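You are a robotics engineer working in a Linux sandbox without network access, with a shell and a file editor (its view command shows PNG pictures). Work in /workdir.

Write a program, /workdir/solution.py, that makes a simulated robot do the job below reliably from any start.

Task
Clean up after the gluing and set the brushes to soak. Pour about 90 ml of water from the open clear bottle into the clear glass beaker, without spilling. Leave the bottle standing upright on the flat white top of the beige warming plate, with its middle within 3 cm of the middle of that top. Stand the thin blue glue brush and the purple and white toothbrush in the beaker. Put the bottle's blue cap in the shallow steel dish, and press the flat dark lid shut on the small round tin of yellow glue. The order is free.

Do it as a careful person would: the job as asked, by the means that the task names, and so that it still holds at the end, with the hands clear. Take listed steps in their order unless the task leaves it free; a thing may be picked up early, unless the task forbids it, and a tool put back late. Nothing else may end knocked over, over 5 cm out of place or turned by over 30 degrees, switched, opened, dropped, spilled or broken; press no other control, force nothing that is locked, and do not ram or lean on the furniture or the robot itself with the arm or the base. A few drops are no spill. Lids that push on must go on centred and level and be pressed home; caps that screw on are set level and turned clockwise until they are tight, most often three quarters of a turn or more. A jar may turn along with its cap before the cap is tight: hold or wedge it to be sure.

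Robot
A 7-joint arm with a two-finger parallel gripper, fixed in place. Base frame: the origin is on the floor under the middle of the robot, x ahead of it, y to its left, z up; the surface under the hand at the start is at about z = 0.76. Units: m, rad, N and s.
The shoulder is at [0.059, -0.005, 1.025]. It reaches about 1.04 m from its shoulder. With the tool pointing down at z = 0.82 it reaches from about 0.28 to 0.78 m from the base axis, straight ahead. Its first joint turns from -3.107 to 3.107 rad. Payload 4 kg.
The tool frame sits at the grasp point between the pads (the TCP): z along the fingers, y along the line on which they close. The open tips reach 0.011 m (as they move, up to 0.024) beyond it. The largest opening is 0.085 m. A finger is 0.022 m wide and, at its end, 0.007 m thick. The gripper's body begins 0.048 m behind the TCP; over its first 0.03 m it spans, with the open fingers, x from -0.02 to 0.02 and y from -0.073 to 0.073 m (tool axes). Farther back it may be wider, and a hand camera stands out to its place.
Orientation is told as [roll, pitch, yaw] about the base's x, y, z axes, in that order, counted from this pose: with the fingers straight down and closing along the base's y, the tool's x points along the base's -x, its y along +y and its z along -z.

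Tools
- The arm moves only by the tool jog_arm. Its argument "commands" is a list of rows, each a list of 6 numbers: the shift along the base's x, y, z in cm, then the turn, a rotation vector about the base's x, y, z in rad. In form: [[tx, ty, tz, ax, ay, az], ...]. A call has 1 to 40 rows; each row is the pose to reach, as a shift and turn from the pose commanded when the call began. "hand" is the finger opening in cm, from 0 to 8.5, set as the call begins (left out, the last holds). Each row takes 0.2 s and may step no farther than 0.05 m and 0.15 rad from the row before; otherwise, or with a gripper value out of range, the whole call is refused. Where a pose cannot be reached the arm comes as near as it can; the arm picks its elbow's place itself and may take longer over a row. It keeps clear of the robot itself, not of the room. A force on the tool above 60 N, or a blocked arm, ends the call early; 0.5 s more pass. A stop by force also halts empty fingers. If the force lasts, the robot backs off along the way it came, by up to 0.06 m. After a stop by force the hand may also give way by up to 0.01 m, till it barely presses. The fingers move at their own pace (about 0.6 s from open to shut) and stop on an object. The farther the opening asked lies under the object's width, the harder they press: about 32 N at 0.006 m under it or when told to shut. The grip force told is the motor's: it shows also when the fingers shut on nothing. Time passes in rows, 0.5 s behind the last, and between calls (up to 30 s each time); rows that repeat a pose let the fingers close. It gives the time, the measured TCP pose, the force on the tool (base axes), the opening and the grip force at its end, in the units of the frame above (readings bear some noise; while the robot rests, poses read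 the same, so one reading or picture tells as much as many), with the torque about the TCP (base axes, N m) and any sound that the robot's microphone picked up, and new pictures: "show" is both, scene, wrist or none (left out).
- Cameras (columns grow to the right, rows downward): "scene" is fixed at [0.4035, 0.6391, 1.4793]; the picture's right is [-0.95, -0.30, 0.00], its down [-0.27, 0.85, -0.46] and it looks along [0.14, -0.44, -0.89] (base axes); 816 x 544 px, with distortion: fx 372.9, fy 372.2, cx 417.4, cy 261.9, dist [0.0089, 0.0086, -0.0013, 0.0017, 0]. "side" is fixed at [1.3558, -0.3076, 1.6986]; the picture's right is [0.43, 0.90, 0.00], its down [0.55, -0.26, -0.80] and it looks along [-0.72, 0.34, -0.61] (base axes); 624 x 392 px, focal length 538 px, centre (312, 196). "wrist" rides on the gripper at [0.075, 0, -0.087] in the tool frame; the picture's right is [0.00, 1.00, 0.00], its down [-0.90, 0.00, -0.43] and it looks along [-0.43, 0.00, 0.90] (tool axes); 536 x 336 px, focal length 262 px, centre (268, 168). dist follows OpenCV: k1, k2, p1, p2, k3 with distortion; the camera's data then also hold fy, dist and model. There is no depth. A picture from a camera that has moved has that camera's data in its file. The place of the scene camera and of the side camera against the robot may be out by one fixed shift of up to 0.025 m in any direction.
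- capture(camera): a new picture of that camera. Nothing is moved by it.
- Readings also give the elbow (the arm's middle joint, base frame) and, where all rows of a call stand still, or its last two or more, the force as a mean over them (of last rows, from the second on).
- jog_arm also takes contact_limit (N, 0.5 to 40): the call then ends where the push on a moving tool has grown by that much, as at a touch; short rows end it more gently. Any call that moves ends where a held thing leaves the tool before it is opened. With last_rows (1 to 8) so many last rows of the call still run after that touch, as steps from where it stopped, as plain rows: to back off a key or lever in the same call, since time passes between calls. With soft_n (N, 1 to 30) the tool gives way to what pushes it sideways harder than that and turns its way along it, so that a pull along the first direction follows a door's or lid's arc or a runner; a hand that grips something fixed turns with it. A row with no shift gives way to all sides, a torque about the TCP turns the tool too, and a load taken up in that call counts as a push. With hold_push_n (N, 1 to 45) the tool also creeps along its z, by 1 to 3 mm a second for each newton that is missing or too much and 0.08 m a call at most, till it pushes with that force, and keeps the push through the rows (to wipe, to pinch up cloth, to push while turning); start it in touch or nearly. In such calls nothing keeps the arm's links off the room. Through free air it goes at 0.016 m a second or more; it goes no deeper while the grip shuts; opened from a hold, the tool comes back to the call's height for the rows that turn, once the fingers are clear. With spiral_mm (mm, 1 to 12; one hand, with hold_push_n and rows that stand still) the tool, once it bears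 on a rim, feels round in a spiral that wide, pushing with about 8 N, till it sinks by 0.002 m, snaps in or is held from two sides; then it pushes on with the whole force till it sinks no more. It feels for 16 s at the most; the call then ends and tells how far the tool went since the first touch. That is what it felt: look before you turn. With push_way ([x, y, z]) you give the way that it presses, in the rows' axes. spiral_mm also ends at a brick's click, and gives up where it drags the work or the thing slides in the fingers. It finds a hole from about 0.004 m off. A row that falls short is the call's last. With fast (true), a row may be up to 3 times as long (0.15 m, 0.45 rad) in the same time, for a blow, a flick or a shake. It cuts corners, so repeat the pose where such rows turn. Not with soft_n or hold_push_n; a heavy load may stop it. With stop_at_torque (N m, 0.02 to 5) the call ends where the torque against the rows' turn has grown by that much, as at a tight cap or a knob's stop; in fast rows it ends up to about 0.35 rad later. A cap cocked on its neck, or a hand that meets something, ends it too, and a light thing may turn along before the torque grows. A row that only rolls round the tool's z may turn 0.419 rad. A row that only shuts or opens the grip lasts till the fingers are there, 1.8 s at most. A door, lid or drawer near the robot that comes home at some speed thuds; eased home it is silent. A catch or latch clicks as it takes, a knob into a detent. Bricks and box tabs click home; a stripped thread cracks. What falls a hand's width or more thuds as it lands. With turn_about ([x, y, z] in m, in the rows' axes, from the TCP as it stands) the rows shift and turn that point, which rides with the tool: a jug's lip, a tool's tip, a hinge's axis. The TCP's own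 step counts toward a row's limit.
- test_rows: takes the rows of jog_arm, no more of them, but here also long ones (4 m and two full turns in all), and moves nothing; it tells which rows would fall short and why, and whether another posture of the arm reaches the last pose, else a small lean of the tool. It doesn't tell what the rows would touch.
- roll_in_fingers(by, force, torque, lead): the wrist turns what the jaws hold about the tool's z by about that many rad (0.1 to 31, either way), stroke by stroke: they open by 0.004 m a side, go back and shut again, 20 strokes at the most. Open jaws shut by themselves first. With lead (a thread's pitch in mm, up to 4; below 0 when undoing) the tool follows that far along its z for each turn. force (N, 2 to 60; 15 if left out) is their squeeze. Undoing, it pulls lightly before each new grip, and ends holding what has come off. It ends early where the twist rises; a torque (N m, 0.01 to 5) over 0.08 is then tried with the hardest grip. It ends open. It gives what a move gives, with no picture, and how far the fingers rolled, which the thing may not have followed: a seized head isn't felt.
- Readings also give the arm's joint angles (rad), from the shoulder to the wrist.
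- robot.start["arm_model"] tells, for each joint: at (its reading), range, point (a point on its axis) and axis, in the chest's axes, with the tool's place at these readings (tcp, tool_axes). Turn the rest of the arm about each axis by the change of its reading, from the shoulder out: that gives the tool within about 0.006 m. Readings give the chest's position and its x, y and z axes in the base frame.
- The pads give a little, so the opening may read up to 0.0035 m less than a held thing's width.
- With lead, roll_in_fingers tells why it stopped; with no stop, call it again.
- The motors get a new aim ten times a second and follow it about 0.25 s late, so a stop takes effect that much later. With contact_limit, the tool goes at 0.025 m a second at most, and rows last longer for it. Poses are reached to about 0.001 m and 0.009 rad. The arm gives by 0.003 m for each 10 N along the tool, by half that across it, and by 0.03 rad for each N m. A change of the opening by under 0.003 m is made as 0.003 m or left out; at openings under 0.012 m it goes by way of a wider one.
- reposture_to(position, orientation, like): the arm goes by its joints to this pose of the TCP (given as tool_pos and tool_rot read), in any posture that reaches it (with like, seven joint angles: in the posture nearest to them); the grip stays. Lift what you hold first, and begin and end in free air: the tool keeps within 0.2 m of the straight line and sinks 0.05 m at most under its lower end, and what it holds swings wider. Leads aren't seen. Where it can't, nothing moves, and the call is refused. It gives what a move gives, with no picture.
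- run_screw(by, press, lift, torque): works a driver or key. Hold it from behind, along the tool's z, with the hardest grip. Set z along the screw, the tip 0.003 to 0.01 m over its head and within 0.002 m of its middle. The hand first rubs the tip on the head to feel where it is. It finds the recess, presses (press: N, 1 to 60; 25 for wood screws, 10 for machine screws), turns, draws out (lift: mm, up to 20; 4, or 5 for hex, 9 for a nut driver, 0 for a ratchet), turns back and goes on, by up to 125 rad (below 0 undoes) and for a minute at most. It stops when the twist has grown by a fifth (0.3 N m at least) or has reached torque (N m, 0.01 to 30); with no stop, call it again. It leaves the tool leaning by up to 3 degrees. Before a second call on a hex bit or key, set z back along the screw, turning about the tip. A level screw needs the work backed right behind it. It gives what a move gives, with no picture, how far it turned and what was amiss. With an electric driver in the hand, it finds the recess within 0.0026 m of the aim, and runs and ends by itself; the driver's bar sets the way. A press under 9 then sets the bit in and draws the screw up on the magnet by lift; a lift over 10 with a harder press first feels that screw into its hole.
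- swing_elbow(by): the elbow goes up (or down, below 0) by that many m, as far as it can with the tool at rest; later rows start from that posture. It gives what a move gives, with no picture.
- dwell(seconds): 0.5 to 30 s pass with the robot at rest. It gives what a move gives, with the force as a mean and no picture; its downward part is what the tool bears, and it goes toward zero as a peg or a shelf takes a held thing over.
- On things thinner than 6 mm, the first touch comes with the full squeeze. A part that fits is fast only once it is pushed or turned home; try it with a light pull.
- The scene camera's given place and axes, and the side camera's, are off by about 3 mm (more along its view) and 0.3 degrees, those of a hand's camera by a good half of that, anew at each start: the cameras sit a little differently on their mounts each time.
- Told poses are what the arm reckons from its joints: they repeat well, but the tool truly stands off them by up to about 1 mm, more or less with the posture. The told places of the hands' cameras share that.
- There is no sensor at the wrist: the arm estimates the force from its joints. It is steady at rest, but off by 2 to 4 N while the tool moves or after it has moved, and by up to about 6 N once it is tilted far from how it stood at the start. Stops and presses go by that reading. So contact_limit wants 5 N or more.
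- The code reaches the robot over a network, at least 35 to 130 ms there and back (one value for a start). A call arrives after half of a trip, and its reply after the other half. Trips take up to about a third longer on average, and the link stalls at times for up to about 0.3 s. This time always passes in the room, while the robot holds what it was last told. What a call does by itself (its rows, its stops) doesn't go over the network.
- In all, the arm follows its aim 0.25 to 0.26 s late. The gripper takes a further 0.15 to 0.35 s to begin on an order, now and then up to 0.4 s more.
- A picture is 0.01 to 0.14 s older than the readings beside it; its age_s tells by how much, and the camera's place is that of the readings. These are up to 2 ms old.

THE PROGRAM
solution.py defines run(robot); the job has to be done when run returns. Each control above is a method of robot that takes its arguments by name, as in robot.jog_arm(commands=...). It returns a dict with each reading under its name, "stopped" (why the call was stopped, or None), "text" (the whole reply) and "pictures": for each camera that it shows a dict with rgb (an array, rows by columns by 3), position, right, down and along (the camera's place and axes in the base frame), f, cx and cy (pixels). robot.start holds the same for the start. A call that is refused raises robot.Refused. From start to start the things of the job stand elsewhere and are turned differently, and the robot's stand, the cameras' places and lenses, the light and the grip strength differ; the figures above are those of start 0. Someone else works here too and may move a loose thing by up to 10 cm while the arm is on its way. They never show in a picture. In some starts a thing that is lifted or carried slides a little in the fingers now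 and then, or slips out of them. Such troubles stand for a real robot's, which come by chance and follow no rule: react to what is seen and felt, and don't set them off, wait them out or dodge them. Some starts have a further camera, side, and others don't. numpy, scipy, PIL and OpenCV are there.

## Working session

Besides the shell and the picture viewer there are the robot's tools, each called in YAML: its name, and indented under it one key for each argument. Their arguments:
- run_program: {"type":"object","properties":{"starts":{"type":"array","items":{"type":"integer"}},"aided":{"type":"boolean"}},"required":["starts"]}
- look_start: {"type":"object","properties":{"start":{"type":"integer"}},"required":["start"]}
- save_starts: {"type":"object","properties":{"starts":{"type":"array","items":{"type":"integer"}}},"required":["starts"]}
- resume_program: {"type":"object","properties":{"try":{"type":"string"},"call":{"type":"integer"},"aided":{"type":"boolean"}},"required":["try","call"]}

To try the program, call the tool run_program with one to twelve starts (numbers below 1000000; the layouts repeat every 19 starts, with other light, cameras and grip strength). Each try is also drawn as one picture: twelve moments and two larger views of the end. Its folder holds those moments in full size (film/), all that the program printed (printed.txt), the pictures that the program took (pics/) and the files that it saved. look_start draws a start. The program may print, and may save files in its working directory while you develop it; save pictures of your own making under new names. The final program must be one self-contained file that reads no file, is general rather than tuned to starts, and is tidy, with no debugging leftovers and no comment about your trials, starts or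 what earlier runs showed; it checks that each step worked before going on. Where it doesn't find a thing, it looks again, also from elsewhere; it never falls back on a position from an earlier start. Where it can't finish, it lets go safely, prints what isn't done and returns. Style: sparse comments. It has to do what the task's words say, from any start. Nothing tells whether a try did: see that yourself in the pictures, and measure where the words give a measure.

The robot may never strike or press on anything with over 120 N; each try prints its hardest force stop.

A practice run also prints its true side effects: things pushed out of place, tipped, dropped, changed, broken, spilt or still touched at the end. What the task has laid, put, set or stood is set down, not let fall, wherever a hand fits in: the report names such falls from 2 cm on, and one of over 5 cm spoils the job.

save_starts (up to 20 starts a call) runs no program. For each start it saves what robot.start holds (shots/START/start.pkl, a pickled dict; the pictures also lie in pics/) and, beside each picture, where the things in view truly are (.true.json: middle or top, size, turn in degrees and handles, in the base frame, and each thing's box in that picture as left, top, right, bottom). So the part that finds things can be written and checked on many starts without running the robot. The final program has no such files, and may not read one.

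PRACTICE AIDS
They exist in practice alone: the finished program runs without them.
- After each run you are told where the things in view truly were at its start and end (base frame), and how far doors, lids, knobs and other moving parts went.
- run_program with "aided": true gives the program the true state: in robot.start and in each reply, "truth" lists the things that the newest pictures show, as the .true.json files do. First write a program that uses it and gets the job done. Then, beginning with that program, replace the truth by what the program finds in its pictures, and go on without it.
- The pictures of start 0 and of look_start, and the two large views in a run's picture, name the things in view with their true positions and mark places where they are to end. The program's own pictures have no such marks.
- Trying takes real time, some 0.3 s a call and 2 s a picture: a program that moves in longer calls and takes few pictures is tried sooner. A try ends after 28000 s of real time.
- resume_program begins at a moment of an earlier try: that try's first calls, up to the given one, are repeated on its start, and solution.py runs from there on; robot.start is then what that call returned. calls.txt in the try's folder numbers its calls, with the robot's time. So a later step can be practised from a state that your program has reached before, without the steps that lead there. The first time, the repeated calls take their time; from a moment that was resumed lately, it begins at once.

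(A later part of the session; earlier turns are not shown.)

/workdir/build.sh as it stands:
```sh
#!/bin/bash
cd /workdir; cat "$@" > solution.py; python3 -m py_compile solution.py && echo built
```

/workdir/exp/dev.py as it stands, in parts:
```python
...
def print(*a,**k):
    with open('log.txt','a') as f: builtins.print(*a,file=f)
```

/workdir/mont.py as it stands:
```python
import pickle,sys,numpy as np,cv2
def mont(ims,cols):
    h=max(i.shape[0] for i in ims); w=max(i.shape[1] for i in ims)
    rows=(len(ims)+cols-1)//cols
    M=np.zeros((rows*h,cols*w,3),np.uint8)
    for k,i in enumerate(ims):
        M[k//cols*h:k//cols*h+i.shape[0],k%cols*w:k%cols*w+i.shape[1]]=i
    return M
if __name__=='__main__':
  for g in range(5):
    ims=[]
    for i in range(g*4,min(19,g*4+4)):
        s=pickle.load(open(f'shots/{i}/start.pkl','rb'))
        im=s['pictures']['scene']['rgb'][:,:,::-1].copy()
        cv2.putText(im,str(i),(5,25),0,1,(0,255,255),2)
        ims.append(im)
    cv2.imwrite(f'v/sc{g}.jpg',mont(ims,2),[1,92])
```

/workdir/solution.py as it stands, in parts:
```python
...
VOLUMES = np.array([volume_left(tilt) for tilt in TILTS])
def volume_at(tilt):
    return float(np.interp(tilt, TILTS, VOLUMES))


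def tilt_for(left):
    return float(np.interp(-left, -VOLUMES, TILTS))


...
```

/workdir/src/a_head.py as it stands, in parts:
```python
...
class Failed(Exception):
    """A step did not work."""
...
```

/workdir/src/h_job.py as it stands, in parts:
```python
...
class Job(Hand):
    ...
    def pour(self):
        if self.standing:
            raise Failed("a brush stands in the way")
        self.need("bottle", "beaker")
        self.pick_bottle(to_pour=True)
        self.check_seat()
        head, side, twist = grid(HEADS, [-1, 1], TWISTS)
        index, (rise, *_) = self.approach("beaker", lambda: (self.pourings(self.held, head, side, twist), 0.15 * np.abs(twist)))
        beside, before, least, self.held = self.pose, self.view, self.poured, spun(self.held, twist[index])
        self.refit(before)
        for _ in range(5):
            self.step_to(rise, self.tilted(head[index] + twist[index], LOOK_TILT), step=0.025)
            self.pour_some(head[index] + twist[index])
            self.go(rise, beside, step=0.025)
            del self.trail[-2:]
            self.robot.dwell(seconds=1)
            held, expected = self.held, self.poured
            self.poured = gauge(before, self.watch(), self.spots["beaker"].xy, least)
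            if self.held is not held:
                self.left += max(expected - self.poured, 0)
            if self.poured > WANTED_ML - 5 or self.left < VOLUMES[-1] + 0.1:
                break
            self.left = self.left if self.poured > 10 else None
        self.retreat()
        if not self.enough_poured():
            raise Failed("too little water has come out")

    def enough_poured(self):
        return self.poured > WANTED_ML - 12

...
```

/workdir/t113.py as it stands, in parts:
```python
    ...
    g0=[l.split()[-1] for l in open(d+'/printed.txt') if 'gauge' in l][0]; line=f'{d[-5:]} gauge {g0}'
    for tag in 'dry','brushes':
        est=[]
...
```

View /workdir/v/s.jpg

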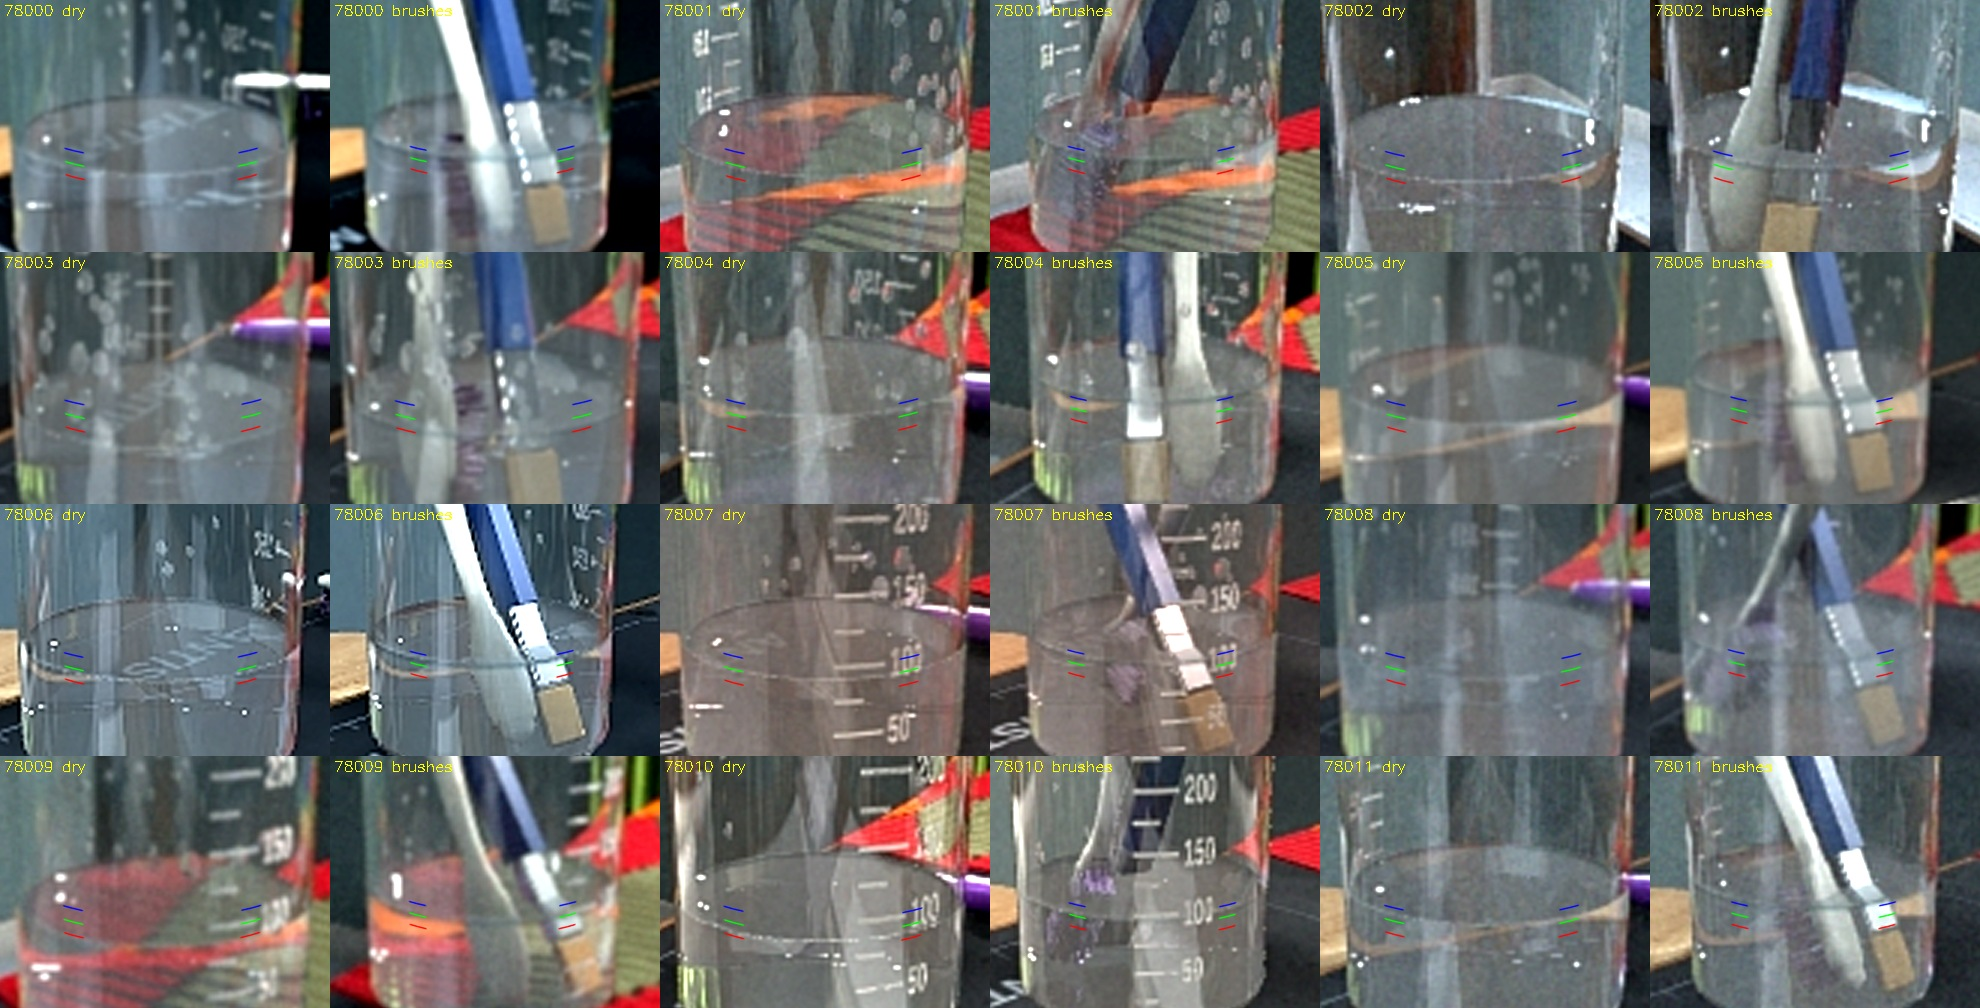

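```bash
cd /workdir; sed -n 41,175p runs/050_start78003/calls.txt | awk '{printf "%s:%s:%s ", $1,$2,substr($4,1,4)}'; echo; python t112.py 050; grep -n "def recover" -A40 src/g_hand.py; grep -n "def refit" -A25 src/g_hand.py;  grep -n "def put_back" -A30 src/g_hand.py
```

```text
41:71.2:jog_ 42:87.4:repo 43:89.4:jog_ 44:89.5:capt 45:90.9:jog_ 46:90.9:capt 47:94.0:jog_ 48:96.2:jog_ 49:98.1:jog_ 50:100.5:jog_ 51:100.5:capt 52:105.6:jog_ 53:107.2:jog_ 54:107.2:capt 55:110.4:jog_ 56:112.7:jog_ 57:112.8:capt 58:114.5:jog_ 59:114.6:capt 60:116.1:dwel 61:116.2:capt 62:117.8:jog_ 63:117.8:capt 64:119.4:dwel 65:119.4:capt 66:121.0:jog_ 67:121.1:capt 68:122.6:dwel 69:122.7:capt 70:124.2:jog_ 71:124.2:capt 72:125.8:dwel 73:125.8:capt 74:127.3:jog_ 75:127.4:capt 76:128.9:dwel 77:129.0:capt 78:130.7:jog_ 79:130.7:capt 80:132.2:dwel 81:132.3:capt 82:133.8:jog_ 83:133.9:capt 84:135.4:dwel 85:135.5:capt 86:137.0:jog_ 87:137.1:capt 88:138.6:dwel 89:138.7:capt 90:140.3:jog_ 91:140.3:capt 92:141.9:dwel 93:141.9:capt 94:143.5:jog_ 95:143.5:capt 96:145.1:dwel 97:145.1:capt 98:146.7:jog_ 99:146.7:capt 100:148.2:dwel 101:148.3:capt 102:149.7:jog_ 103:149.8:capt 104:151.3:dwel 105:151.4:capt 106:156.1:jog_ 107:160.7:dwel 108:164.4:jog_ 109:167.2:jog_ 110:168.7:dwel 111:168.8:capt 112:172.0:jog_ 113:175.8:jog_ 114:175.8:capt 115:180.9:jog_ 116:185.4:dwel 117:189.4:jog_ 118:192.2:jog_ 119:193.7:dwel 120:193.8:capt 121:197.0:jog_ 122:197.9:jog_ 123:200.3:jog_ 124:201.4:jog_ 125:203.2:jog_ 126:207.5:jog_ 127:209.8:jog_ 128:209.9:capt 129:211.5:jog_ 130:214.1:jog_ 131:216.0:jog_ 132:217.9:jog_ 133:219.7:jog_ 134:221.5:jog_ 135:223.1:repo 136:225.1:jog_ 137:225.1:capt 138:226.4:jog_ 139:226.5:capt 140:229.4:jog_ 141:231.7:jog_ 142:233.7:jog_ 143:236.0:jog_ 144:236.1:capt 145:239.5:jog_ 146:241.2:jog_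 147:241.3:capt 148:242.9:jog_ 149:245.6:jog_ 150:247.8:jog_ 151:249.9:jog_ 152:251.5:jog_ 153:253.2:jog_ 154:259.1:repo 155:261.2:jog_ 156:261.3:capt 157:263.4:jog_ 158:269.6:repo 159:271.8:jog_ 160:271.8:capt 161:274.0:jog_ 162:279.7:repo 163:279.7:capt 164:281.3:jog_ 165:281.4:capt 166:285.0:jog_ 167:290.1:repo 168:292.3:jog_ 169:292.3:capt 170:294.6:jog_ 171:298.0:jog_ 172:300.1:jog_ 173:301.9:jog_ 174:306.0:jog_ 175:312.6:jog_ 
050 78000 [0.253 0.394] [-0.3  0.9] steps 14 [(54, 119, 60.0), (54, 128, 87.0)]
050 78001 [0.219 0.595] [ 0.4 -2.1] steps 12 [(54, 111, 60.5), (54, 120, 88.5)]
050 78002 [ 0.271 -0.188] [-0.7 -0.9] steps 12 [(54, 111, 58.5), (54, 120, 86.0)]
050 78003 [0.295 0.12 ] [-0.6 -0.7] steps 12 [(54, 111, 57.5), (54, 120, 79.5)]
050 78004 [0.33  0.221] [-2.   1.3] steps 14 [(54, 119, 66.0), (54, 128, 95.5)]
050 78005 [0.269 0.357] [0.  0.1] steps 12 [(54, 111, 48.5), (54, 120, 85.5), (54, 129, 91.5)]
050 78006 [0.235 0.367] [ 0.1 -0.4] steps 13 [(54, 115, 54.5), (54, 124, 87.5)]
050 78007 [0.254 0.345] [2.8 0.7] steps 13 [(54, 115, 50.0), (54, 124, 87.0)]
050 78008 [0.293 0.346] [-2.  -1.1] steps 13 [(54, 115, 52.5), (54, 124, 80.5), (54, 133, 88.0)]
050 78009 [0.273 0.325] [-1.3  5.1] steps 12 [(54, 111, 52.0), (54, 120, 85.5)]
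050 78010 [0.249 0.466] [2.2 1.5] steps 13 [(54, 115, 61.5), (54, 124, 89.0)]
050 78011 [0.223 0.407] [ 1.6 -2.2] steps 12 [(54, 111, 44.0), (54, 120, 83.0), (54, 129, 89.5)]
151:    def recover(self):
152-        """Gets the hand out, and what it holds back on the bench."""
153-        for _ in range(3):
154-            try:
155-                if self.load and not self.holds():
156-                    self.spots[self.load] = Spot(self.carried()[0][:2])
157-                    self.stale.add(self.load)
158-                    self.release(None, 0.03)
159-                self.retreat()
160-                return self.put_back() if self.load else None
161-            except Failed:
162-                self.trail = self.trail[:-1]
163-        self.trail = []
164-        if self.load:
165-            self.let_go()
38:    def refit(self, view):
39-        self.check_hold()
40-        fit = (fit_lid if self.load == "lid" else fit_bottle)(view, self.measured(), self.held)
41-        self.held, self.sighted = fit or self.held, bool(fit)
42-
43-    def close_on(self, name, pose, opening=OPEN):
44-        if opening < OPEN:
45-            self.grip(opening)
46-        self.trail.append(self.pose)
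47-        if not self.attempt(pose, step=0.005, contact_limit=9):
48-            self.stale.add(name)
49-            raise Failed(f"the hand met something on its way to the {name}")
50-        self.grip(0.0)
51-        place = self.place_of(name)
52-        if name in ROUND:
53-            place = place[0], about_z(bearing(pose[1][:, 0]))
54-        self.load, self.held = name, compose(inverse(self.measured()), place)
55-        self.held[0][1] = 0.0
56-        del self.room.cylinders[name]
57-        self.check_hold()
58-
59-    def touch_down(self, pose):
60-        self.step_to(raised(pose, 0.014), step=0.02)
61-        self.check_hold()
62-        if self.attempt(raised(pose, -0.012), step=0.002, contact_limit=6):
63-            raise Failed(f"there is nothing under the {self.load}")
129:    def put_back(self):
130-        """Sets what is held down where it came from, or else on a free place near there."""
131-        home, body = self.spots[self.load], body_balls(self.load)
132-        offsets = np.r_[np.zeros((1, 3)), circle(0.02, 0.0, 6), circle(0.045, 0.0, 8), circle(0.075, 0.0, 10), circle(0.13, 0.0, 12)]
133-        spots = [Spot(home.xy + offset[:2], home.angle) for offset in offsets]
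134-        spots = [s for s in spots if self.room.clearance(placed(place_at(self.load, s), body[:, :3]), body[:, 3]) > 0]
135-        for spot in [home] * (self.load == "bottle" and home.lift > 0) + spots:
136-            with suppress(NoWay):
137-                return self.set_down(spot)
138-        raise NoWay(f"there is no place for the {self.load}")
139-
140-    def let_go(self):
141-        """Lowers what is held till it rests on something, and takes the hand off it."""
142-        (place, frame), name = self.carried(), self.load
143-        spot = Spot(place[:2], bearing(frame[:, 0]))
144-        down = self.carrying(place_at(name, spot))
145-        self.attempt((self.pose[0], down[1]), step=0.02)
146-        self.attempt(raised(down, -0.005), step=0.005, contact_limit=6)
147-        self.release(spot)
148-        self.stale.add(name)
149-        self.attempt(backed(self.pose, 0.09), self.overhead(backed(self.pose, 0.09)), step=0.015)
150-
151-    def recover(self):
152-        """Gets the hand out, and what it holds back on the bench."""
153-        for _ in range(3):
154-            try:
155-                if self.load and not self.holds():
156-                    self.spots[self.load] = Spot(self.carried()[0][:2])
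157-                    self.stale.add(self.load)
158-                    self.release(None, 0.03)
159-                self.retreat()
```

```bash
cd /workdir && python - <<'EOF'
from lib import *
print('at 1.0',volume_at(1.0),'end',VOLUMES[-1],[ (k,round(volume_at(1.0)-15*k),round(tilt_for(volume_at(1.0)-15*k),2),round(tilt_for(volume_at(1.0)-15*k-90),2)) for k in (11,12,13,14,15)])
EOF
sed -i 's/if self.poured > WANTED_ML - 5 or self.left/if self.poured > WANTED_ML - 3 or self.left/; s/return self.poured > WANTED_ML - 12/return self.poured > WANTED_ML - 6/' src/h_job.py
sed -n 10,20p src/a_head.py; sed -n 108,122p src/b_kin.py; diff -r src bak/src_039
cat > exp/r_topup.py <<'EOF'


class Forced(Measured):
    first = True

    def pour(self):
        global WANTED_ML
        if self.first:
            self.first, WANTED_ML = False, 77.0
            try:
                super().pour()
            finally:
                WANTED_ML = 90.0
            raise Failed(f"FORCED at {self.poured} left {self.left}")
        super().pour()

    def pour_some(self, head):
        print("  pour from", self.poured, "left", self.left)
        super().pour_some(head)

    def steps(self):
        return dict(list(super().steps().items())[:2])


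Job = Forced
EOF
./build.sh src/[a-z]_*.py exp/r_both.py exp/r_topup.py
```

```text
at 1.0 322.46192900623606 end 9.71606828388506 [(11, 157, 1.42, 1.59), (12, 142, 1.44, 1.64), (13, 127, 1.47, 1.69), (14, 112, 1.5, 1.76), (15, 97, 1.53, 1.9)]
from scipy.spatial import ConvexHull
from scipy.spatial.transform import Rotation

TABLE = 0.76
UP = np.array([0.0, 0.0, 1.0])
TOOL_DOWN = np.diag([-1.0, 1.0, -1.0])
POLE = np.array([-0.035, 0.158])
CAMERA_AT = np.array([0.075, 0.0, -0.087])
CAMERA_TILT = 0.4456
CAMERA_AXES = np.array([[0.0, 1.0, 0.0], [-0.9024, 0.0, -0.431], [-0.431, 0.0, 0.9024]])

        big = balls[:, 3] > 0.015
        floor = (centres[..., big, 2] - balls[big, 3]).min(-1) - TABLE + 0.01
        return np.minimum(self.clearance(centres, balls[:, 3], skip) + self.leeway, floor)

    def arm_clearance(self, points):
        s = np.linspace(0, 1, 6)[:, None]
        upper = points[:, 1, None] * (1 - s[2:]) + points[:, 3, None] * s[2:]
        fore = points[:, 3, None] * (1 - s[1:]) + points[:, 5, None] * s[1:]
        centres = np.concatenate([upper, fore], 1)
        pole = norm(centres[..., :2] - POLE).min(1) - 0.11
        return np.min([self.clearance(centres, 0.06, ["arm"]), centres[..., 2].min(1) - TABLE - 0.16, pole], 0)
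diff -r src/h_job.py bak/src_039/h_job.py
123c123
<             if self.poured > WANTED_ML - 3 or self.left < VOLUMES[-1] + 0.1:
---
>             if self.poured > WANTED_ML - 5 or self.left < VOLUMES[-1] + 0.1:
131c131
<         return self.poured > WANTED_ML - 6
---
>         return self.poured > WANTED_ML - 12
built
```

run_program:
  starts: [79000,79001,79002,79003,79004,79005,79009,79010]

```text
start 79000: the program ran to its end; ended at 411 s after 205 calls; force stops 0; side effects: none; picture: runs/051_start79000/film.png
truly, at the start (base frame, m): rinse bottle middle [0.438, 0.184, 0.828], turned 114.0 degrees; lab beaker middle [0.318, 0.5, 0.807], turned -176.0 degrees; warming plate top [0.597, -0.13, 0.834], turned -90.0 degrees; glue brush middle [0.58, 0.321, 0.766], turned -84.0 degrees; toothbrush middle [0.39, 0.44, 0.765], turned 0.0 degrees; cap middle [0.53, 0.42, 0.773], turned -90.0 degrees; screw dish middle [0.486, 0.314, 0.774], turned 96.0 degrees; tin of ultraviolet glue middle [0.756, 0.129, 0.77], turned 133.0 degrees; warming plate plug middle [0.318, -0.1, 0.865], turned 90.0 degrees; cell charger plug middle [0.318, 0.1, 0.865], turned 90.0 degrees; warming plate cord middle [0.408, -0.119, 0.774]; cell charger cord middle [0.403, 0.081, 0.775]; ultraviolet lamp box plug middle [0.318, -0.37, 0.865], turned 90.0 degrees; warming plate middle [0.597, -0.13, 0.797], turned 90.0 degrees
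truly, at the end (base frame, m): rinse bottle middle [0.598, -0.129, 0.902], turned 30.0 degrees; lab beaker middle [0.318, 0.5, 0.807], turned -176.0 degrees; warming plate top [0.597, -0.13, 0.834], turned -90.0 degrees; glue brush middle [0.58, 0.321, 0.766], turned -84.0 degrees; toothbrush middle [0.39, 0.44, 0.765], turned 0.0 degrees; cap middle [0.53, 0.42, 0.773], turned -90.0 degrees; screw dish middle [0.486, 0.314, 0.774], turned 96.0 degrees; tin of ultraviolet glue middle [0.756, 0.129, 0.77], turned 133.0 degrees; warming plate middle [0.597, -0.13, 0.797], turned 90.0 degrees; warming plate dial middle [0.67, -0.108, 0.791], turned to -90.0 degrees (shut -90.0, open 90.0); warming plate plug middle [0.318, -0.1, 0.865], turned 90.0 degrees; cell charger middle [0.597, 0.07, 0.774], turned 90.0 degrees; cell charger key middle [0.648, 0.103, 0.786], slid to -0.0 (shut 0.0, open 0.002); warming plate cord middle [0.408, -0.119, 0.774]; cell charger plug middle [0.318, 0.1, 0.865], turned 90.0 degrees; cell charger cord middle [0.403, 0.081, 0.775]
truly, parts that move: cell charger key slides from 0 (shut) to 2 (open) mm: -0 at the start, -0 to -0 on the way, -0 at the end; warming plate dial turns from -90 (shut) to 90 (open) degrees: -90 at the start, -90 to -90 on the way, -90 at the end; ultraviolet box lid turns from 0 (shut) to 100 (open) degrees: -0 at the start, -0 to -0 on the way, -0 at the end; ultraviolet lamp box key slides from 0 (shut) to 2 (open) mm: -0 at the start, -0 to -0 on the way, -0 at the end; alcohol dish slides from 0 (shut) to 7 (open) mm: -0 at the start, -0 to -0 on the way, -0 at the end; warming plate key slides from 0 (shut) to 2 (open) mm: -0 at the start, -0 to -0 on the way, -0 at the end; screen cleaner spray trigger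 turns from 0 (shut) to 20 (open) degrees: -0 at the start, -0 to -0 on the way, -0 at the end
  pour from 0.0 left None
  pour from 57.0 left 94.69526233956937
  pour from 68.5 left 78.89526233956936
pour the water: FORCED at 78.0 left 73.67526233956939
  pour from 78.0 left 73.67526233956939
  pour from 78.0 left 73.67526233956939
  pour from 78.0 left 65.23526233956942
close-ups dry 2 gauge 90.5
The job is done.

start 79001: the program ran to its end; ended at 342 s after 186 calls; force stops 0; side effects: none; picture: runs/051_start79001/film.png
truly, at the start (base frame, m): rinse bottle middle [0.295, -0.006, 0.828], turned 54.0 degrees; lab beaker middle [0.291, 0.249, 0.807], turned 52.0 degrees; warming plate top [0.547, -0.13, 0.834], turned -90.0 degrees; glue brush middle [0.735, 0.204, 0.766], turned -135.0 degrees; toothbrush middle [0.34, 0.44, 0.765], turned 0.0 degrees; cap middle [0.48, 0.42, 0.773], turned -90.0 degrees; screw dish middle [0.435, 0.3, 0.774], turned -90.0 degrees; tin of ultraviolet glue middle [0.699, 0.434, 0.77], turned -140.0 degrees; cell charger plug middle [0.268, 0.1, 0.865], turned 90.0 degrees; warming plate plug middle [0.268, -0.1, 0.865], turned 90.0 degrees; cell charger cord middle [0.353, 0.082, 0.775]; warming plate cord middle [0.358, -0.119, 0.774]
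truly, at the end (base frame, m): rinse bottle middle [0.548, -0.127, 0.902], turned -114.0 degrees; lab beaker middle [0.291, 0.249, 0.807], turned 52.0 degrees; warming plate top [0.547, -0.13, 0.834], turned -90.0 degrees; glue brush middle [0.735, 0.204, 0.766], turned -135.0 degrees; toothbrush middle [0.34, 0.44, 0.765], turned 0.0 degrees; cap middle [0.48, 0.42, 0.773], turned -90.0 degrees; screw dish middle [0.435, 0.3, 0.774], turned -90.0 degrees; tin of ultraviolet glue middle [0.699, 0.434, 0.77], turned -140.0 degrees; warming plate middle [0.547, -0.13, 0.797], turned 90.0 degrees; warming plate dial middle [0.62, -0.108, 0.791], turned to -90.0 degrees (shut -90.0, open 90.0); warming plate plug middle [0.268, -0.1, 0.865], turned 90.0 degrees; cell charger middle [0.547, 0.07, 0.774], turned 90.0 degrees; cell charger key middle [0.598, 0.103, 0.786], slid to -0.0 (shut 0.0, open 0.002); warming plate cord middle [0.358, -0.119, 0.774]; cell charger plug middle [0.268, 0.1, 0.865], turned 90.0 degrees; cell charger cord middle [0.353, 0.082, 0.775]
truly, parts that move: alcohol dish slides from 0 (shut) to 7 (open) mm: -0 at the start, -0 to -0 on the way, -0 at the end; cell charger key slides from 0 (shut) to 2 (open) mm: -0 at the start, -0 to -0 on the way, -0 at the end; warming plate dial turns from -90 (shut) to 90 (open) degrees: -90 at the start, -90 to -90 on the way, -90 at the end; ultraviolet box lid turns from 0 (shut) to 100 (open) degrees: -0 at the start, -0 to -0 on the way, -0 at the end; screen cleaner spray trigger turns from 0 (shut) to 20 (open) degrees: -0 at the start, -0 to -0 on the way, -0 at the end; warming plate key slides from 0 (shut) to 2 (open) mm: -0 at the start, -0 to -0 on the way, -0 at the end; ultraviolet lamp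 box key slides from 0 (shut) to 2 (open) mm: -0 at the start, -0 to -0 on the way, -0 at the end
  pour from 0.0 left None
  pour from 47.5 left 64.69526233956945
pour the water: FORCED at 75.0 left 40.155262339569475
  pour from 75.0 left 40.155262339569475
close-ups dry 2 gauge 90.5
The job is done.

start 79002: the program ran to its end; ended at 379 s after 200 calls; force stops 0; side effects: none; picture: runs/051_start79002/film.png
truly, at the start (base frame, m): rinse bottle middle [0.366, 0.1, 0.828], turned -100.0 degrees; lab beaker middle [0.312, 0.324, 0.807], turned 52.0 degrees; warming plate top [0.547, -0.03, 0.834], turned -90.0 degrees; glue brush middle [0.318, 0.451, 0.766], turned 47.0 degrees; toothbrush middle [0.334, 0.576, 0.765], turned -9.0 degrees; cap middle [0.48, 0.52, 0.773], turned -90.0 degrees; screw dish middle [0.435, 0.4, 0.774], turned -90.0 degrees; tin of ultraviolet glue middle [0.768, 0.264, 0.77], turned -113.0 degrees; cell charger plug middle [0.268, 0.2, 0.865], turned 90.0 degrees; cell charger cord middle [0.353, 0.182, 0.775]; warming plate plug middle [0.268, 0.0, 0.865], turned 90.0 degrees
truly, at the end (base frame, m): rinse bottle middle [0.554, -0.025, 0.902], turned 180.0 degrees; lab beaker middle [0.312, 0.324, 0.807], turned 52.0 degrees; warming plate top [0.547, -0.03, 0.834], turned -90.0 degrees; glue brush middle [0.318, 0.451, 0.766], turned 47.0 degrees; toothbrush middle [0.334, 0.576, 0.765], turned -9.0 degrees; cap middle [0.48, 0.52, 0.773], turned -90.0 degrees; screw dish middle [0.435, 0.4, 0.774], turned -90.0 degrees; tin of ultraviolet glue middle [0.768, 0.264, 0.77], turned -113.0 degrees; warming plate middle [0.547, -0.03, 0.797], turned 90.0 degrees; warming plate plug middle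 [0.268, 0.0, 0.865], turned 90.0 degrees; warming plate dial middle [0.62, -0.008, 0.791], turned to -90.0 degrees (shut -90.0, open 90.0); cell charger middle [0.547, 0.17, 0.774], turned 90.0 degrees; warming plate cord middle [0.358, -0.019, 0.774]; cell charger plug middle [0.268, 0.2, 0.865], turned 90.0 degrees; cell charger key middle [0.598, 0.203, 0.786], slid to -0.0 (shut 0.0, open 0.002); cell charger cord middle [0.353, 0.182, 0.775]
truly, parts that move: cell charger key slides from 0 (shut) to 2 (open) mm: -0 at the start, -0 to -0 on the way, -0 at the end; warming plate dial turns from -90 (shut) to 90 (open) degrees: -90 at the start, -90 to -90 on the way, -90 at the end; ultraviolet box lid turns from 0 (shut) to 100 (open) degrees: -0 at the start, -0 to -0 on the way, -0 at the end; screen cleaner spray trigger turns from 0 (shut) to 20 (open) degrees: -0 at the start, -0 to -0 on the way, -0 at the end; alcohol dish slides from 0 (shut) to 7 (open) mm: -0 at the start, -0 to -0 on the way, -0 at the end; warming plate key slides from 0 (shut) to 2 (open) mm: -0 at the start, -0 to -0 on the way, -0 at the end; ultraviolet lamp box key slides from 0 (shut) to 2 (open) mm: -0 at the start, -0 to -0 on the way, -0 at the end
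  pour from 0.0 left None
  pour from 46.0 left 79.69526233956944
  pour from 74.0 left 54.06192900623613
pour the water: FORCED at 80.0 left 52.06192900623614
  pour from 80.0 left 52.06192900623614
  pour from 86.0 left 45.46192900623617
close-ups dry 2 gauge 88.0
The job is done.

start 79003: the program ran to its end; ended at 366 s after 186 calls; force stops 0; side effects: none; picture: runs/051_start79003/film.png
truly, at the start (base frame, m): rinse bottle middle [0.506, 0.276, 0.828], turned -27.0 degrees; lab beaker middle [0.381, 0.263, 0.807], turned -7.0 degrees; warming plate top [0.647, -0.08, 0.834], turned -90.0 degrees; glue brush middle [0.627, 0.471, 0.766], turned 89.0 degrees; toothbrush middle [0.44, 0.49, 0.765], turned 0.0 degrees; cap middle [0.58, 0.47, 0.773], turned -90.0 degrees; screw dish middle [0.421, 0.395, 0.774], turned -166.0 degrees; tin of ultraviolet glue middle [0.86, 0.18, 0.77], turned 72.0 degrees; warming plate plug middle [0.368, -0.05, 0.865], turned 90.0 degrees; ultraviolet lamp box plug middle [0.368, -0.32, 0.865], turned 90.0 degrees; warming plate cord middle [0.458, -0.069, 0.774]; cell charger plug middle [0.368, 0.15, 0.865], turned 90.0 degrees; warming plate middle [0.647, -0.08, 0.797], turned 90.0 degrees; ultraviolet lamp box cord middle [0.458, -0.339, 0.774]; cell charger cord middle [0.453, 0.131, 0.775]; ultraviolet box lid middle [0.649, -0.35, 0.821], turned to -0.0 degrees (shut 0.0, open 100.0)
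truly, at the end (base frame, m): rinse bottle middle [0.647, -0.08, 0.902], turned 136.0 degrees; lab beaker middle [0.381, 0.263, 0.807], turned -7.0 degrees; warming plate top [0.647, -0.08, 0.834], turned -90.0 degrees; glue brush middle [0.627, 0.471, 0.766], turned 89.0 degrees; toothbrush middle [0.44, 0.49, 0.765], turned 0.0 degrees; cap middle [0.58, 0.47, 0.773], turned -90.0 degrees; screw dish middle [0.421, 0.395, 0.774], turned -166.0 degrees; tin of ultraviolet glue middle [0.86, 0.18, 0.77], turned 72.0 degrees; warming plate middle [0.647, -0.08, 0.797], turned 90.0 degrees; warming plate plug middle [0.368, -0.05, 0.865], turned 90.0 degrees; warming plate dial middle [0.72, -0.058, 0.791], turned to -90.0 degrees (shut -90.0, open 90.0); cell charger middle [0.647, 0.12, 0.774], turned 90.0 degrees; warming plate cord middle [0.458, -0.069, 0.774]; cell charger plug middle [0.368, 0.15, 0.865], turned 90.0 degrees; cell charger key middle [0.698, 0.153, 0.786], slid to -0.0 (shut 0.0, open 0.002); cell charger cord middle [0.453, 0.131, 0.775]
truly, parts that move: ultraviolet box lid turns from 0 (shut) to 100 (open) degrees: -0 at the start, -0 to -0 on the way, -0 at the end; cell charger key slides from 0 (shut) to 2 (open) mm: -0 at the start, -0 to -0 on the way, -0 at the end; ultraviolet lamp box key slides from 0 (shut) to 2 (open) mm: -0 at the start, -0 to -0 on the way, -0 at the end; warming plate dial turns from -90 (shut) to 90 (open) degrees: -90 at the start, -90 to -90 on the way, -90 at the end; alcohol dish slides from 0 (shut) to 7 (open) mm: -0 at the start, -0 to -0 on the way, -0 at the end; screen cleaner spray trigger turns from 0 (shut) to 20 (open) degrees: -0 at the start, -0 to -0 on the way, -0 at the end; warming plate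 key slides from 0 (shut) to 2 (open) mm: -0 at the start, -0 to -0 on the way, -0 at the end
  pour from 0.0 left None
  pour from 49.5 left 64.69526233956945
pour the water: FORCED at 75.0 left 41.99526233956945
  pour from 75.0 left 41.99526233956945
close-ups dry 2 gauge 88.5
The job is done.

start 79004: the program ran to its end; ended at 342 s after 186 calls; force stops 0; side effects: none; picture: runs/051_start79004/film.png
truly, at the start (base frame, m): rinse bottle middle [0.311, 0.159, 0.828], turned 124.0 degrees; lab beaker middle [0.248, 0.3, 0.807], turned 59.0 degrees; warming plate top [0.497, -0.13, 0.834], turned -90.0 degrees; glue brush middle [0.557, 0.433, 0.766], turned 175.0 degrees; toothbrush middle [0.28, 0.426, 0.765], turned -157.0 degrees; cap middle [0.43, 0.42, 0.773], turned -90.0 degrees; screw dish middle [0.385, 0.3, 0.774], turned -90.0 degrees; tin of ultraviolet glue middle [0.725, 0.34, 0.77], turned -3.0 degrees; warming plate middle [0.497, -0.13, 0.797], turned 90.0 degrees; warming plate plug middle [0.218, -0.1, 0.865], turned 90.0 degrees; warming plate dial middle [0.57, -0.108, 0.791], turned to -90.0 degrees (shut -90.0, open 90.0); cell charger middle [0.497, 0.07, 0.774], turned 90.0 degrees; cell charger plug middle [0.218, 0.1, 0.865], turned 90.0 degrees; cell charger key middle [0.548, 0.103, 0.786], slid to -0.0 (shut 0.0, open 0.002); warming plate cord middle [0.308, -0.119, 0.774]; cell charger cord middle [0.303, 0.082, 0.775]
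truly, at the end (base frame, m): rinse bottle middle [0.5, -0.13, 0.902], turned 33.0 degrees; lab beaker middle [0.248, 0.3, 0.807], turned 59.0 degrees; warming plate top [0.497, -0.13, 0.834], turned -90.0 degrees; glue brush middle [0.557, 0.433, 0.766], turned 175.0 degrees; toothbrush middle [0.28, 0.426, 0.765], turned -157.0 degrees; cap middle [0.43, 0.42, 0.773], turned -90.0 degrees; screw dish middle [0.385, 0.3, 0.774], turned -90.0 degrees; tin of ultraviolet glue middle [0.725, 0.34, 0.77], turned -3.0 degrees; warming plate middle [0.497, -0.13, 0.797], turned 90.0 degrees; warming plate dial middle [0.57, -0.108, 0.791], turned to -90.0 degrees (shut -90.0, open 90.0); warming plate plug middle [0.218, -0.1, 0.865], turned 90.0 degrees; cell charger middle [0.497, 0.07, 0.774], turned 90.0 degrees; cell charger key middle [0.548, 0.103, 0.786], slid to -0.0 (shut 0.0, open 0.002); warming plate cord middle [0.308, -0.119, 0.774]; cell charger plug middle [0.218, 0.1, 0.865], turned 90.0 degrees; cell charger cord middle [0.303, 0.082, 0.775]
truly, parts that move: warming plate dial turns from -90 (shut) to 90 (open) degrees: -90 at the start, -90 to -90 on the way, -90 at the end; cell charger key slides from 0 (shut) to 2 (open) mm: -0 at the start, -0 to -0 on the way, -0 at the end; alcohol dish slides from 0 (shut) to 7 (open) mm: -0 at the start, -0 to -0 on the way, -0 at the end; ultraviolet box lid turns from 0 (shut) to 100 (open) degrees: -0 at the start, -0 to -0 on the way, -0 at the end; screen cleaner spray trigger turns from 0 (shut) to 20 (open) degrees: -0 at the start, -0 to -0 on the way, -0 at the end; warming plate key slides from 0 (shut) to 2 (open) mm: -0 at the start, -0 to -0 on the way, -0 at the end; ultraviolet lamp box key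 slides from 0 (shut) to 2 (open) mm: -0 at the start, -0 to -0 on the way, -0 at the end
  pour from 0.0 left None
  pour from 48.0 left 64.69526233956945
pour the water: FORCED at 75.0 left 40.61526233956948
  pour from 75.0 left 40.61526233956948
close-ups dry 2 gauge 90.0
The job is done.

start 79005: the program ran to its end; ended at 372 s after 191 calls; force stops 0; side effects: none; picture: runs/051_start79005/film.png
truly, at the start (base frame, m): rinse bottle middle [0.4, 0.162, 0.828], turned -140.0 degrees; lab beaker middle [0.269, 0.289, 0.807], turned 74.0 degrees; warming plate top [0.547, -0.13, 0.834], turned -90.0 degrees; glue brush middle [0.543, 0.388, 0.766], turned -85.0 degrees; toothbrush middle [0.34, 0.44, 0.765], turned 0.0 degrees; cap middle [0.48, 0.42, 0.773], turned -90.0 degrees; screw dish middle [0.444, 0.306, 0.774], turned 50.0 degrees; tin of ultraviolet glue middle [0.716, 0.095, 0.77], turned 63.0 degrees; cell charger plug middle [0.268, 0.1, 0.865], turned 90.0 degrees
truly, at the end (base frame, m): rinse bottle middle [0.55, -0.128, 0.902], turned 115.0 degrees; lab beaker middle [0.269, 0.289, 0.807], turned 74.0 degrees; warming plate top [0.547, -0.13, 0.834], turned -90.0 degrees; glue brush middle [0.543, 0.388, 0.766], turned -85.0 degrees; toothbrush middle [0.34, 0.44, 0.765], turned 0.0 degrees; cap middle [0.48, 0.42, 0.773], turned -90.0 degrees; screw dish middle [0.444, 0.306, 0.774], turned 50.0 degrees; tin of ultraviolet glue middle [0.716, 0.095, 0.77], turned 63.0 degrees; warming plate middle [0.547, -0.13, 0.797], turned 90.0 degrees; warming plate dial middle [0.62, -0.108, 0.791], turned to -90.0 degrees (shut -90.0, open 90.0); warming plate plug middle [0.268, -0.1, 0.865], turned 90.0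 degrees; cell charger middle [0.547, 0.07, 0.774], turned 90.0 degrees; cell charger key middle [0.598, 0.103, 0.786], slid to -0.0 (shut 0.0, open 0.002); warming plate cord middle [0.358, -0.119, 0.774]; cell charger plug middle [0.268, 0.1, 0.865], turned 90.0 degrees; cell charger cord middle [0.353, 0.082, 0.775]
truly, parts that move: alcohol dish slides from 0 (shut) to 7 (open) mm: -0 at the start, -0 to -0 on the way, -0 at the end; cell charger key slides from 0 (shut) to 2 (open) mm: -0 at the start, -0 to -0 on the way, -0 at the end; warming plate dial turns from -90 (shut) to 90 (open) degrees: -90 at the start, -90 to -90 on the way, -90 at the end; ultraviolet box lid turns from 0 (shut) to 100 (open) degrees: -0 at the start, -0 to -0 on the way, -0 at the end; ultraviolet lamp box key slides from 0 (shut) to 2 (open) mm: -0 at the start, -0 to -0 on the way, -0 at the end; screen cleaner spray trigger turns from 0 (shut) to 20 (open) degrees: -0 at the start, -0 to -0 on the way, -0 at the end; warming plate key slides from 0 (shut) to 2 (open) mm: -0 at the start, -0 to -0 on the way, -0 at the end
  pour from 0.0 left None
  pour from 53.5 left 79.69526233956944
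  pour from 74.0 left 60.67526233956942
pour the water: FORCED at 75.0 left 58.67526233956941
  pour from 75.0 left 58.67526233956941
close-ups dry 2 gauge 91.5
The job is done.

start 79009: the program ran to its end; ended at 401 s after 217 calls; force stops 0; side effects: none; picture: runs/051_start79009/film.png
truly, at the start (base frame, m): rinse bottle middle [0.303, -0.398, 0.828], turned -129.0 degrees; lab beaker middle [0.272, -0.188, 0.807], turned -107.0 degrees; warming plate top [0.547, -0.53, 0.834], turned -90.0 degrees; glue brush middle [0.589, -0.134, 0.766], turned -17.0 degrees; toothbrush middle [0.34, 0.04, 0.765], turned 0.0 degrees; cap middle [0.48, 0.02, 0.773], turned -90.0 degrees; screw dish middle [0.435, -0.1, 0.774], turned -90.0 degrees; tin of ultraviolet glue middle [0.771, 0.025, 0.77], turned -119.0 degrees; alcohol dish middle [0.61, -0.02, 0.844], slid to -0.0 (shut 0.0, open 0.007); black wiping cloth middle [0.395, 0.153, 0.772], its own corners [[0.333, 0.18, 0.764], [0.344, 0.129, 0.782], [0.438, 0.119, 0.791], [0.46, 0.143, 0.76]], 36% lying open; alcohol dispenser middle [0.61, -0.02, 0.797], turned -90.0 degrees; blue back cover middle [0.585, 0.201, 0.761], turned 178.0 degrees; glue tin lid middle [0.5, -0.21, 0.764], turned -90.0 degrees; teal screwdriver middle [0.399, 0.355, 0.768], turned 13.0 degrees; tool pot middle [0.605, -0.212, 0.809], turned -90.0 degrees
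truly, at the end (base frame, m): rinse bottle middle [0.549, -0.528, 0.902], turned -20.0 degrees; lab beaker middle [0.272, -0.188, 0.807], turned -107.0 degrees; warming plate top [0.547, -0.53, 0.834], turned -90.0 degrees; glue brush middle [0.589, -0.134, 0.766], turned -17.0 degrees; toothbrush middle [0.34, 0.04, 0.765], turned 0.0 degrees; cap middle [0.48, 0.02, 0.773], turned -90.0 degrees; screw dish middle [0.435, -0.1, 0.774], turned -90.0 degrees; tin of ultraviolet glue middle [0.771, 0.025, 0.77], turned -119.0 degrees; warming plate middle [0.547, -0.53, 0.797], turned 90.0 degrees; warming plate dial middle [0.62, -0.508, 0.791], turned to -90.0 degrees (shut -90.0, open 90.0); cell charger middle [0.547, -0.33, 0.774], turned 90.0 degrees; warming plate plug middle [0.268, -0.5, 0.865], turned 90.0 degrees; cell charger key middle [0.598, -0.297, 0.786], slid to -0.0 (shut 0.0, open 0.002); cell charger plug middle [0.268, -0.3, 0.865], turned 90.0 degrees; tool pot middle [0.605, -0.212, 0.809], turned -90.0 degrees; warming plate cord middle [0.358, -0.519, 0.774]
truly, parts that move: alcohol dish slides from 0 (shut) to 7 (open) mm: -0 at the start, -0 to -0 on the way, -0 at the end; cell charger key slides from 0 (shut) to 2 (open) mm: -0 at the start, -0 to -0 on the way, -0 at the end; flex cable end turns from -100 (shut) to 100 (open) degrees: -0 at the start, -0 to -0 on the way, -0 at the end; warming plate key slides from 0 (shut) to 2 (open) mm: -0 at the start, -0 to -0 on the way, -0 at the end; warming plate dial turns from -90 (shut) to 90 (open) degrees: -90 at the start, -90 to -90 on the way, -90 at the end; screen cleaner spray trigger turns from 0 (shut) to 20 (open) degrees: -0 at the start, -0 to -0 on the way, -0 at the end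; ultraviolet box lid turns from 0 (shut) to 100 (open) degrees: -0 at the start, -0 to -0 on the way, -0 at the end
  pour from 0.0 left None
  pour from 0.0 left None
  pour from 0.0 left None
  pour from 46.0 left 94.69526233956937
  pour from 73.0 left 69.06192900623601
pour the water: FORCED at 79.5 left 67.06192900623603
  pour from 79.5 left 67.06192900623603
close-ups dry 2 gauge 87.5
The job is done.

start 79010: the program ran to its end; ended at 369 s after 195 calls; force stops 0; side effects: none; picture: runs/051_start79010/film.png
truly, at the start (base frame, m): rinse bottle middle [0.385, -0.215, 0.828], turned -118.0 degrees; lab beaker middle [0.295, 0.12, 0.807], turned -135.0 degrees; warming plate top [0.547, -0.33, 0.834], turned -90.0 degrees; glue brush middle [0.595, 0.1, 0.766], turned 13.0 degrees; toothbrush middle [0.339, 0.266, 0.765], turned -4.0 degrees; cap middle [0.48, 0.22, 0.773], turned -90.0 degrees; screw dish middle [0.435, 0.1, 0.774], turned -90.0 degrees; tin of ultraviolet glue middle [0.815, 0.188, 0.77], turned -60.0 degrees; cell charger plug middle [0.268, -0.1, 0.865], turned 90.0 degrees; alcohol dish middle [0.61, 0.18, 0.844], slid to -0.0 (shut 0.0, open 0.007); glue tin lid middle [0.5, -0.01, 0.764], turned -90.0 degrees; black wiping cloth middle [0.395, 0.352, 0.772], its own corners [[0.333, 0.38, 0.764], [0.344, 0.329, 0.782], [0.438, 0.319, 0.791], [0.46, 0.343, 0.76]], 36% lying open; alcohol dispenser middle [0.61, 0.18, 0.797], turned -90.0 degrees; cell charger cord middle [0.353, -0.118, 0.775]
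truly, at the end (base frame, m): rinse bottle middle [0.55, -0.33, 0.902], turned 7.0 degrees; lab beaker middle [0.295, 0.12, 0.807], turned -135.0 degrees; warming plate top [0.547, -0.33, 0.834], turned -90.0 degrees; glue brush middle [0.595, 0.1, 0.766], turned 13.0 degrees; toothbrush middle [0.339, 0.266, 0.765], turned -4.0 degrees; cap middle [0.48, 0.22, 0.773], turned -90.0 degrees; screw dish middle [0.435, 0.1, 0.774], turned -90.0 degrees; tin of ultraviolet glue middle [0.815, 0.188, 0.77], turned -60.0 degrees; warming plate middle [0.547, -0.33, 0.797], turned 90.0 degrees; warming plate dial middle [0.62, -0.308, 0.791], turned to -90.0 degrees (shut -90.0, open 90.0); cell charger middle [0.547, -0.13, 0.774], turned 90.0 degrees; cell charger key middle [0.598, -0.097, 0.786], slid to -0.0 (shut 0.0, open 0.002); warming plate plug middle [0.268, -0.3, 0.865], turned 90.0 degrees; warming plate cord middle [0.358, -0.319, 0.774]; cell charger plug middle [0.268, -0.1, 0.865], turned 90.0 degrees; tool pot middle [0.605, -0.012, 0.809], turned -90.0 degrees
truly, parts that move: alcohol dish slides from 0 (shut) to 7 (open) mm: -0 at the start, -0 to -0 on the way, -0 at the end; cell charger key slides from 0 (shut) to 2 (open) mm: -0 at the start, -0 to -0 on the way, -0 at the end; warming plate dial turns from -90 (shut) to 90 (open) degrees: -90 at the start, -90 to -90 on the way, -90 at the end; ultraviolet box lid turns from 0 (shut) to 100 (open) degrees: -0 at the start, -0 to -0 on the way, -0 at the end; flex cable end turns from -100 (shut) to 100 (open) degrees: -0 at the start, -0 to -0 on the way, -0 at the end; warming plate key slides from 0 (shut) to 2 (open) mm: -0 at the start, -0 to -0 on the way, -0 at the end; screen cleaner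 spray trigger turns from 0 (shut) to 20 (open) degrees: -0 at the start, -0 to -0 on the way, -0 at the end; ultraviolet lamp box key slides from 0 (shut) to 2 (open) mm: -0 at the start, -0 to -0 on the way, -0 at the end
  pour from 0.0 left None
  pour from 56.0 left 64.69526233956945
pour the water: FORCED at 74.5 left 47.975262339569426
  pour from 74.5 left 47.975262339569426
  pour from 85.5 left 36.31526233956946
close-ups dry 2 gauge 90.0
The job is done.
```

```bash
cd /workdir && cp bak/solution_039.py solution.py && sed -i "s/for tag in 'dry','brushes':/for tag in [t for t in ('dry','brushes') if os.path.exists(f'{d}\/close_{t}.pkl')]:/" t113.py && python t113.py 051 && python - <<'EOF'
import cv2
a=cv2.imread('v/s.jpg'); cv2.imwrite('v/s.jpg',cv2.resize(a,None,fx=.75,fy=.75),[1,90])
EOF
sed -n 50,135p runs/051_start79009/calls.txt | awk '{printf "%s:%s:%s ", $1,$2,substr($4,1,4)}'
```

```text
79000 gauge 90.5 | dry [84.5, 89.0, 87.0, 85.0] 86.0
79001 gauge 90.5 | dry [89.5, 94.0, 91.5, 95.0] 92.75
79002 gauge 88.0 | dry [91.5, 90.5, 85.0, 90.0] 90.25
79003 gauge 88.5 | dry [86.0, 90.0, 85.0, 88.5] 87.25
79004 gauge 90.0 | dry [95.0, 71.5, 93.0, 91.0] 92.0
79005 gauge 91.5 | dry [88.0, 87.0, 83.0, 86.0] 86.5
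79009 gauge 87.5 | dry [88.5, 88.0, 83.5, 86.0] 87.0
79010 gauge 90.0 | dry [90.5, 88.5, 86.0, 89.0] 88.75
50:98.6:jog_ 51:98.7:capt 52:103.5:jog_ 53:105.1:jog_ 54:105.1:capt 55:108.8:jog_ 56:111.1:jog_ 57:111.2:capt 58:113.3:jog_ 59:113.3:capt 60:114.9:dwel 61:115.0:capt 62:121.3:jog_ 63:125.8:dwel 64:128.8:jog_ 65:131.8:jog_ 66:133.3:dwel 67:133.4:capt 68:136.8:jog_ 69:139.2:jog_ 70:139.3:capt 71:141.3:jog_ 72:141.3:capt 73:142.9:dwel 74:143.0:capt 75:144.7:jog_ 76:144.7:capt 77:146.3:dwel 78:146.3:capt 79:151.7:jog_ 80:156.2:dwel 81:159.2:jog_ 82:162.2:jog_ 83:163.7:dwel 84:163.8:capt 85:167.1:jog_ 86:169.5:jog_ 87:169.6:capt 88:171.4:jog_ 89:171.5:capt 90:173.1:dwel 91:173.1:capt 92:174.8:jog_ 93:174.9:capt 94:176.4:dwel 95:176.5:capt 96:178.0:jog_ 97:178.0:capt 98:179.6:dwel 99:179.7:capt 100:181.2:jog_ 101:181.2:capt 102:182.8:dwel 103:182.8:capt 104:184.4:jog_ 105:184.5:capt 106:186.0:dwel 107:186.1:capt 108:187.8:jog_ 109:187.9:capt 110:189.4:dwel 111:189.5:capt 112:191.0:jog_ 113:191.1:capt 114:192.6:dwel 115:192.7:capt 116:194.5:jog_ 117:194.5:capt 118:196.1:dwel 119:196.2:capt 120:197.9:jog_ 121:198.0:capt 122:199.5:dwel 123:199.6:capt 124:201.3:jog_ 125:201.4:capt 126:203.0:dwel 127:203.0:capt 128:204.8:jog_ 129:204.8:capt 130:206.4:dwel 131:206.5:capt 132:208.2:jog_ 133:208.3:capt 134:209.8:dwel 135:209.9:capt 
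```

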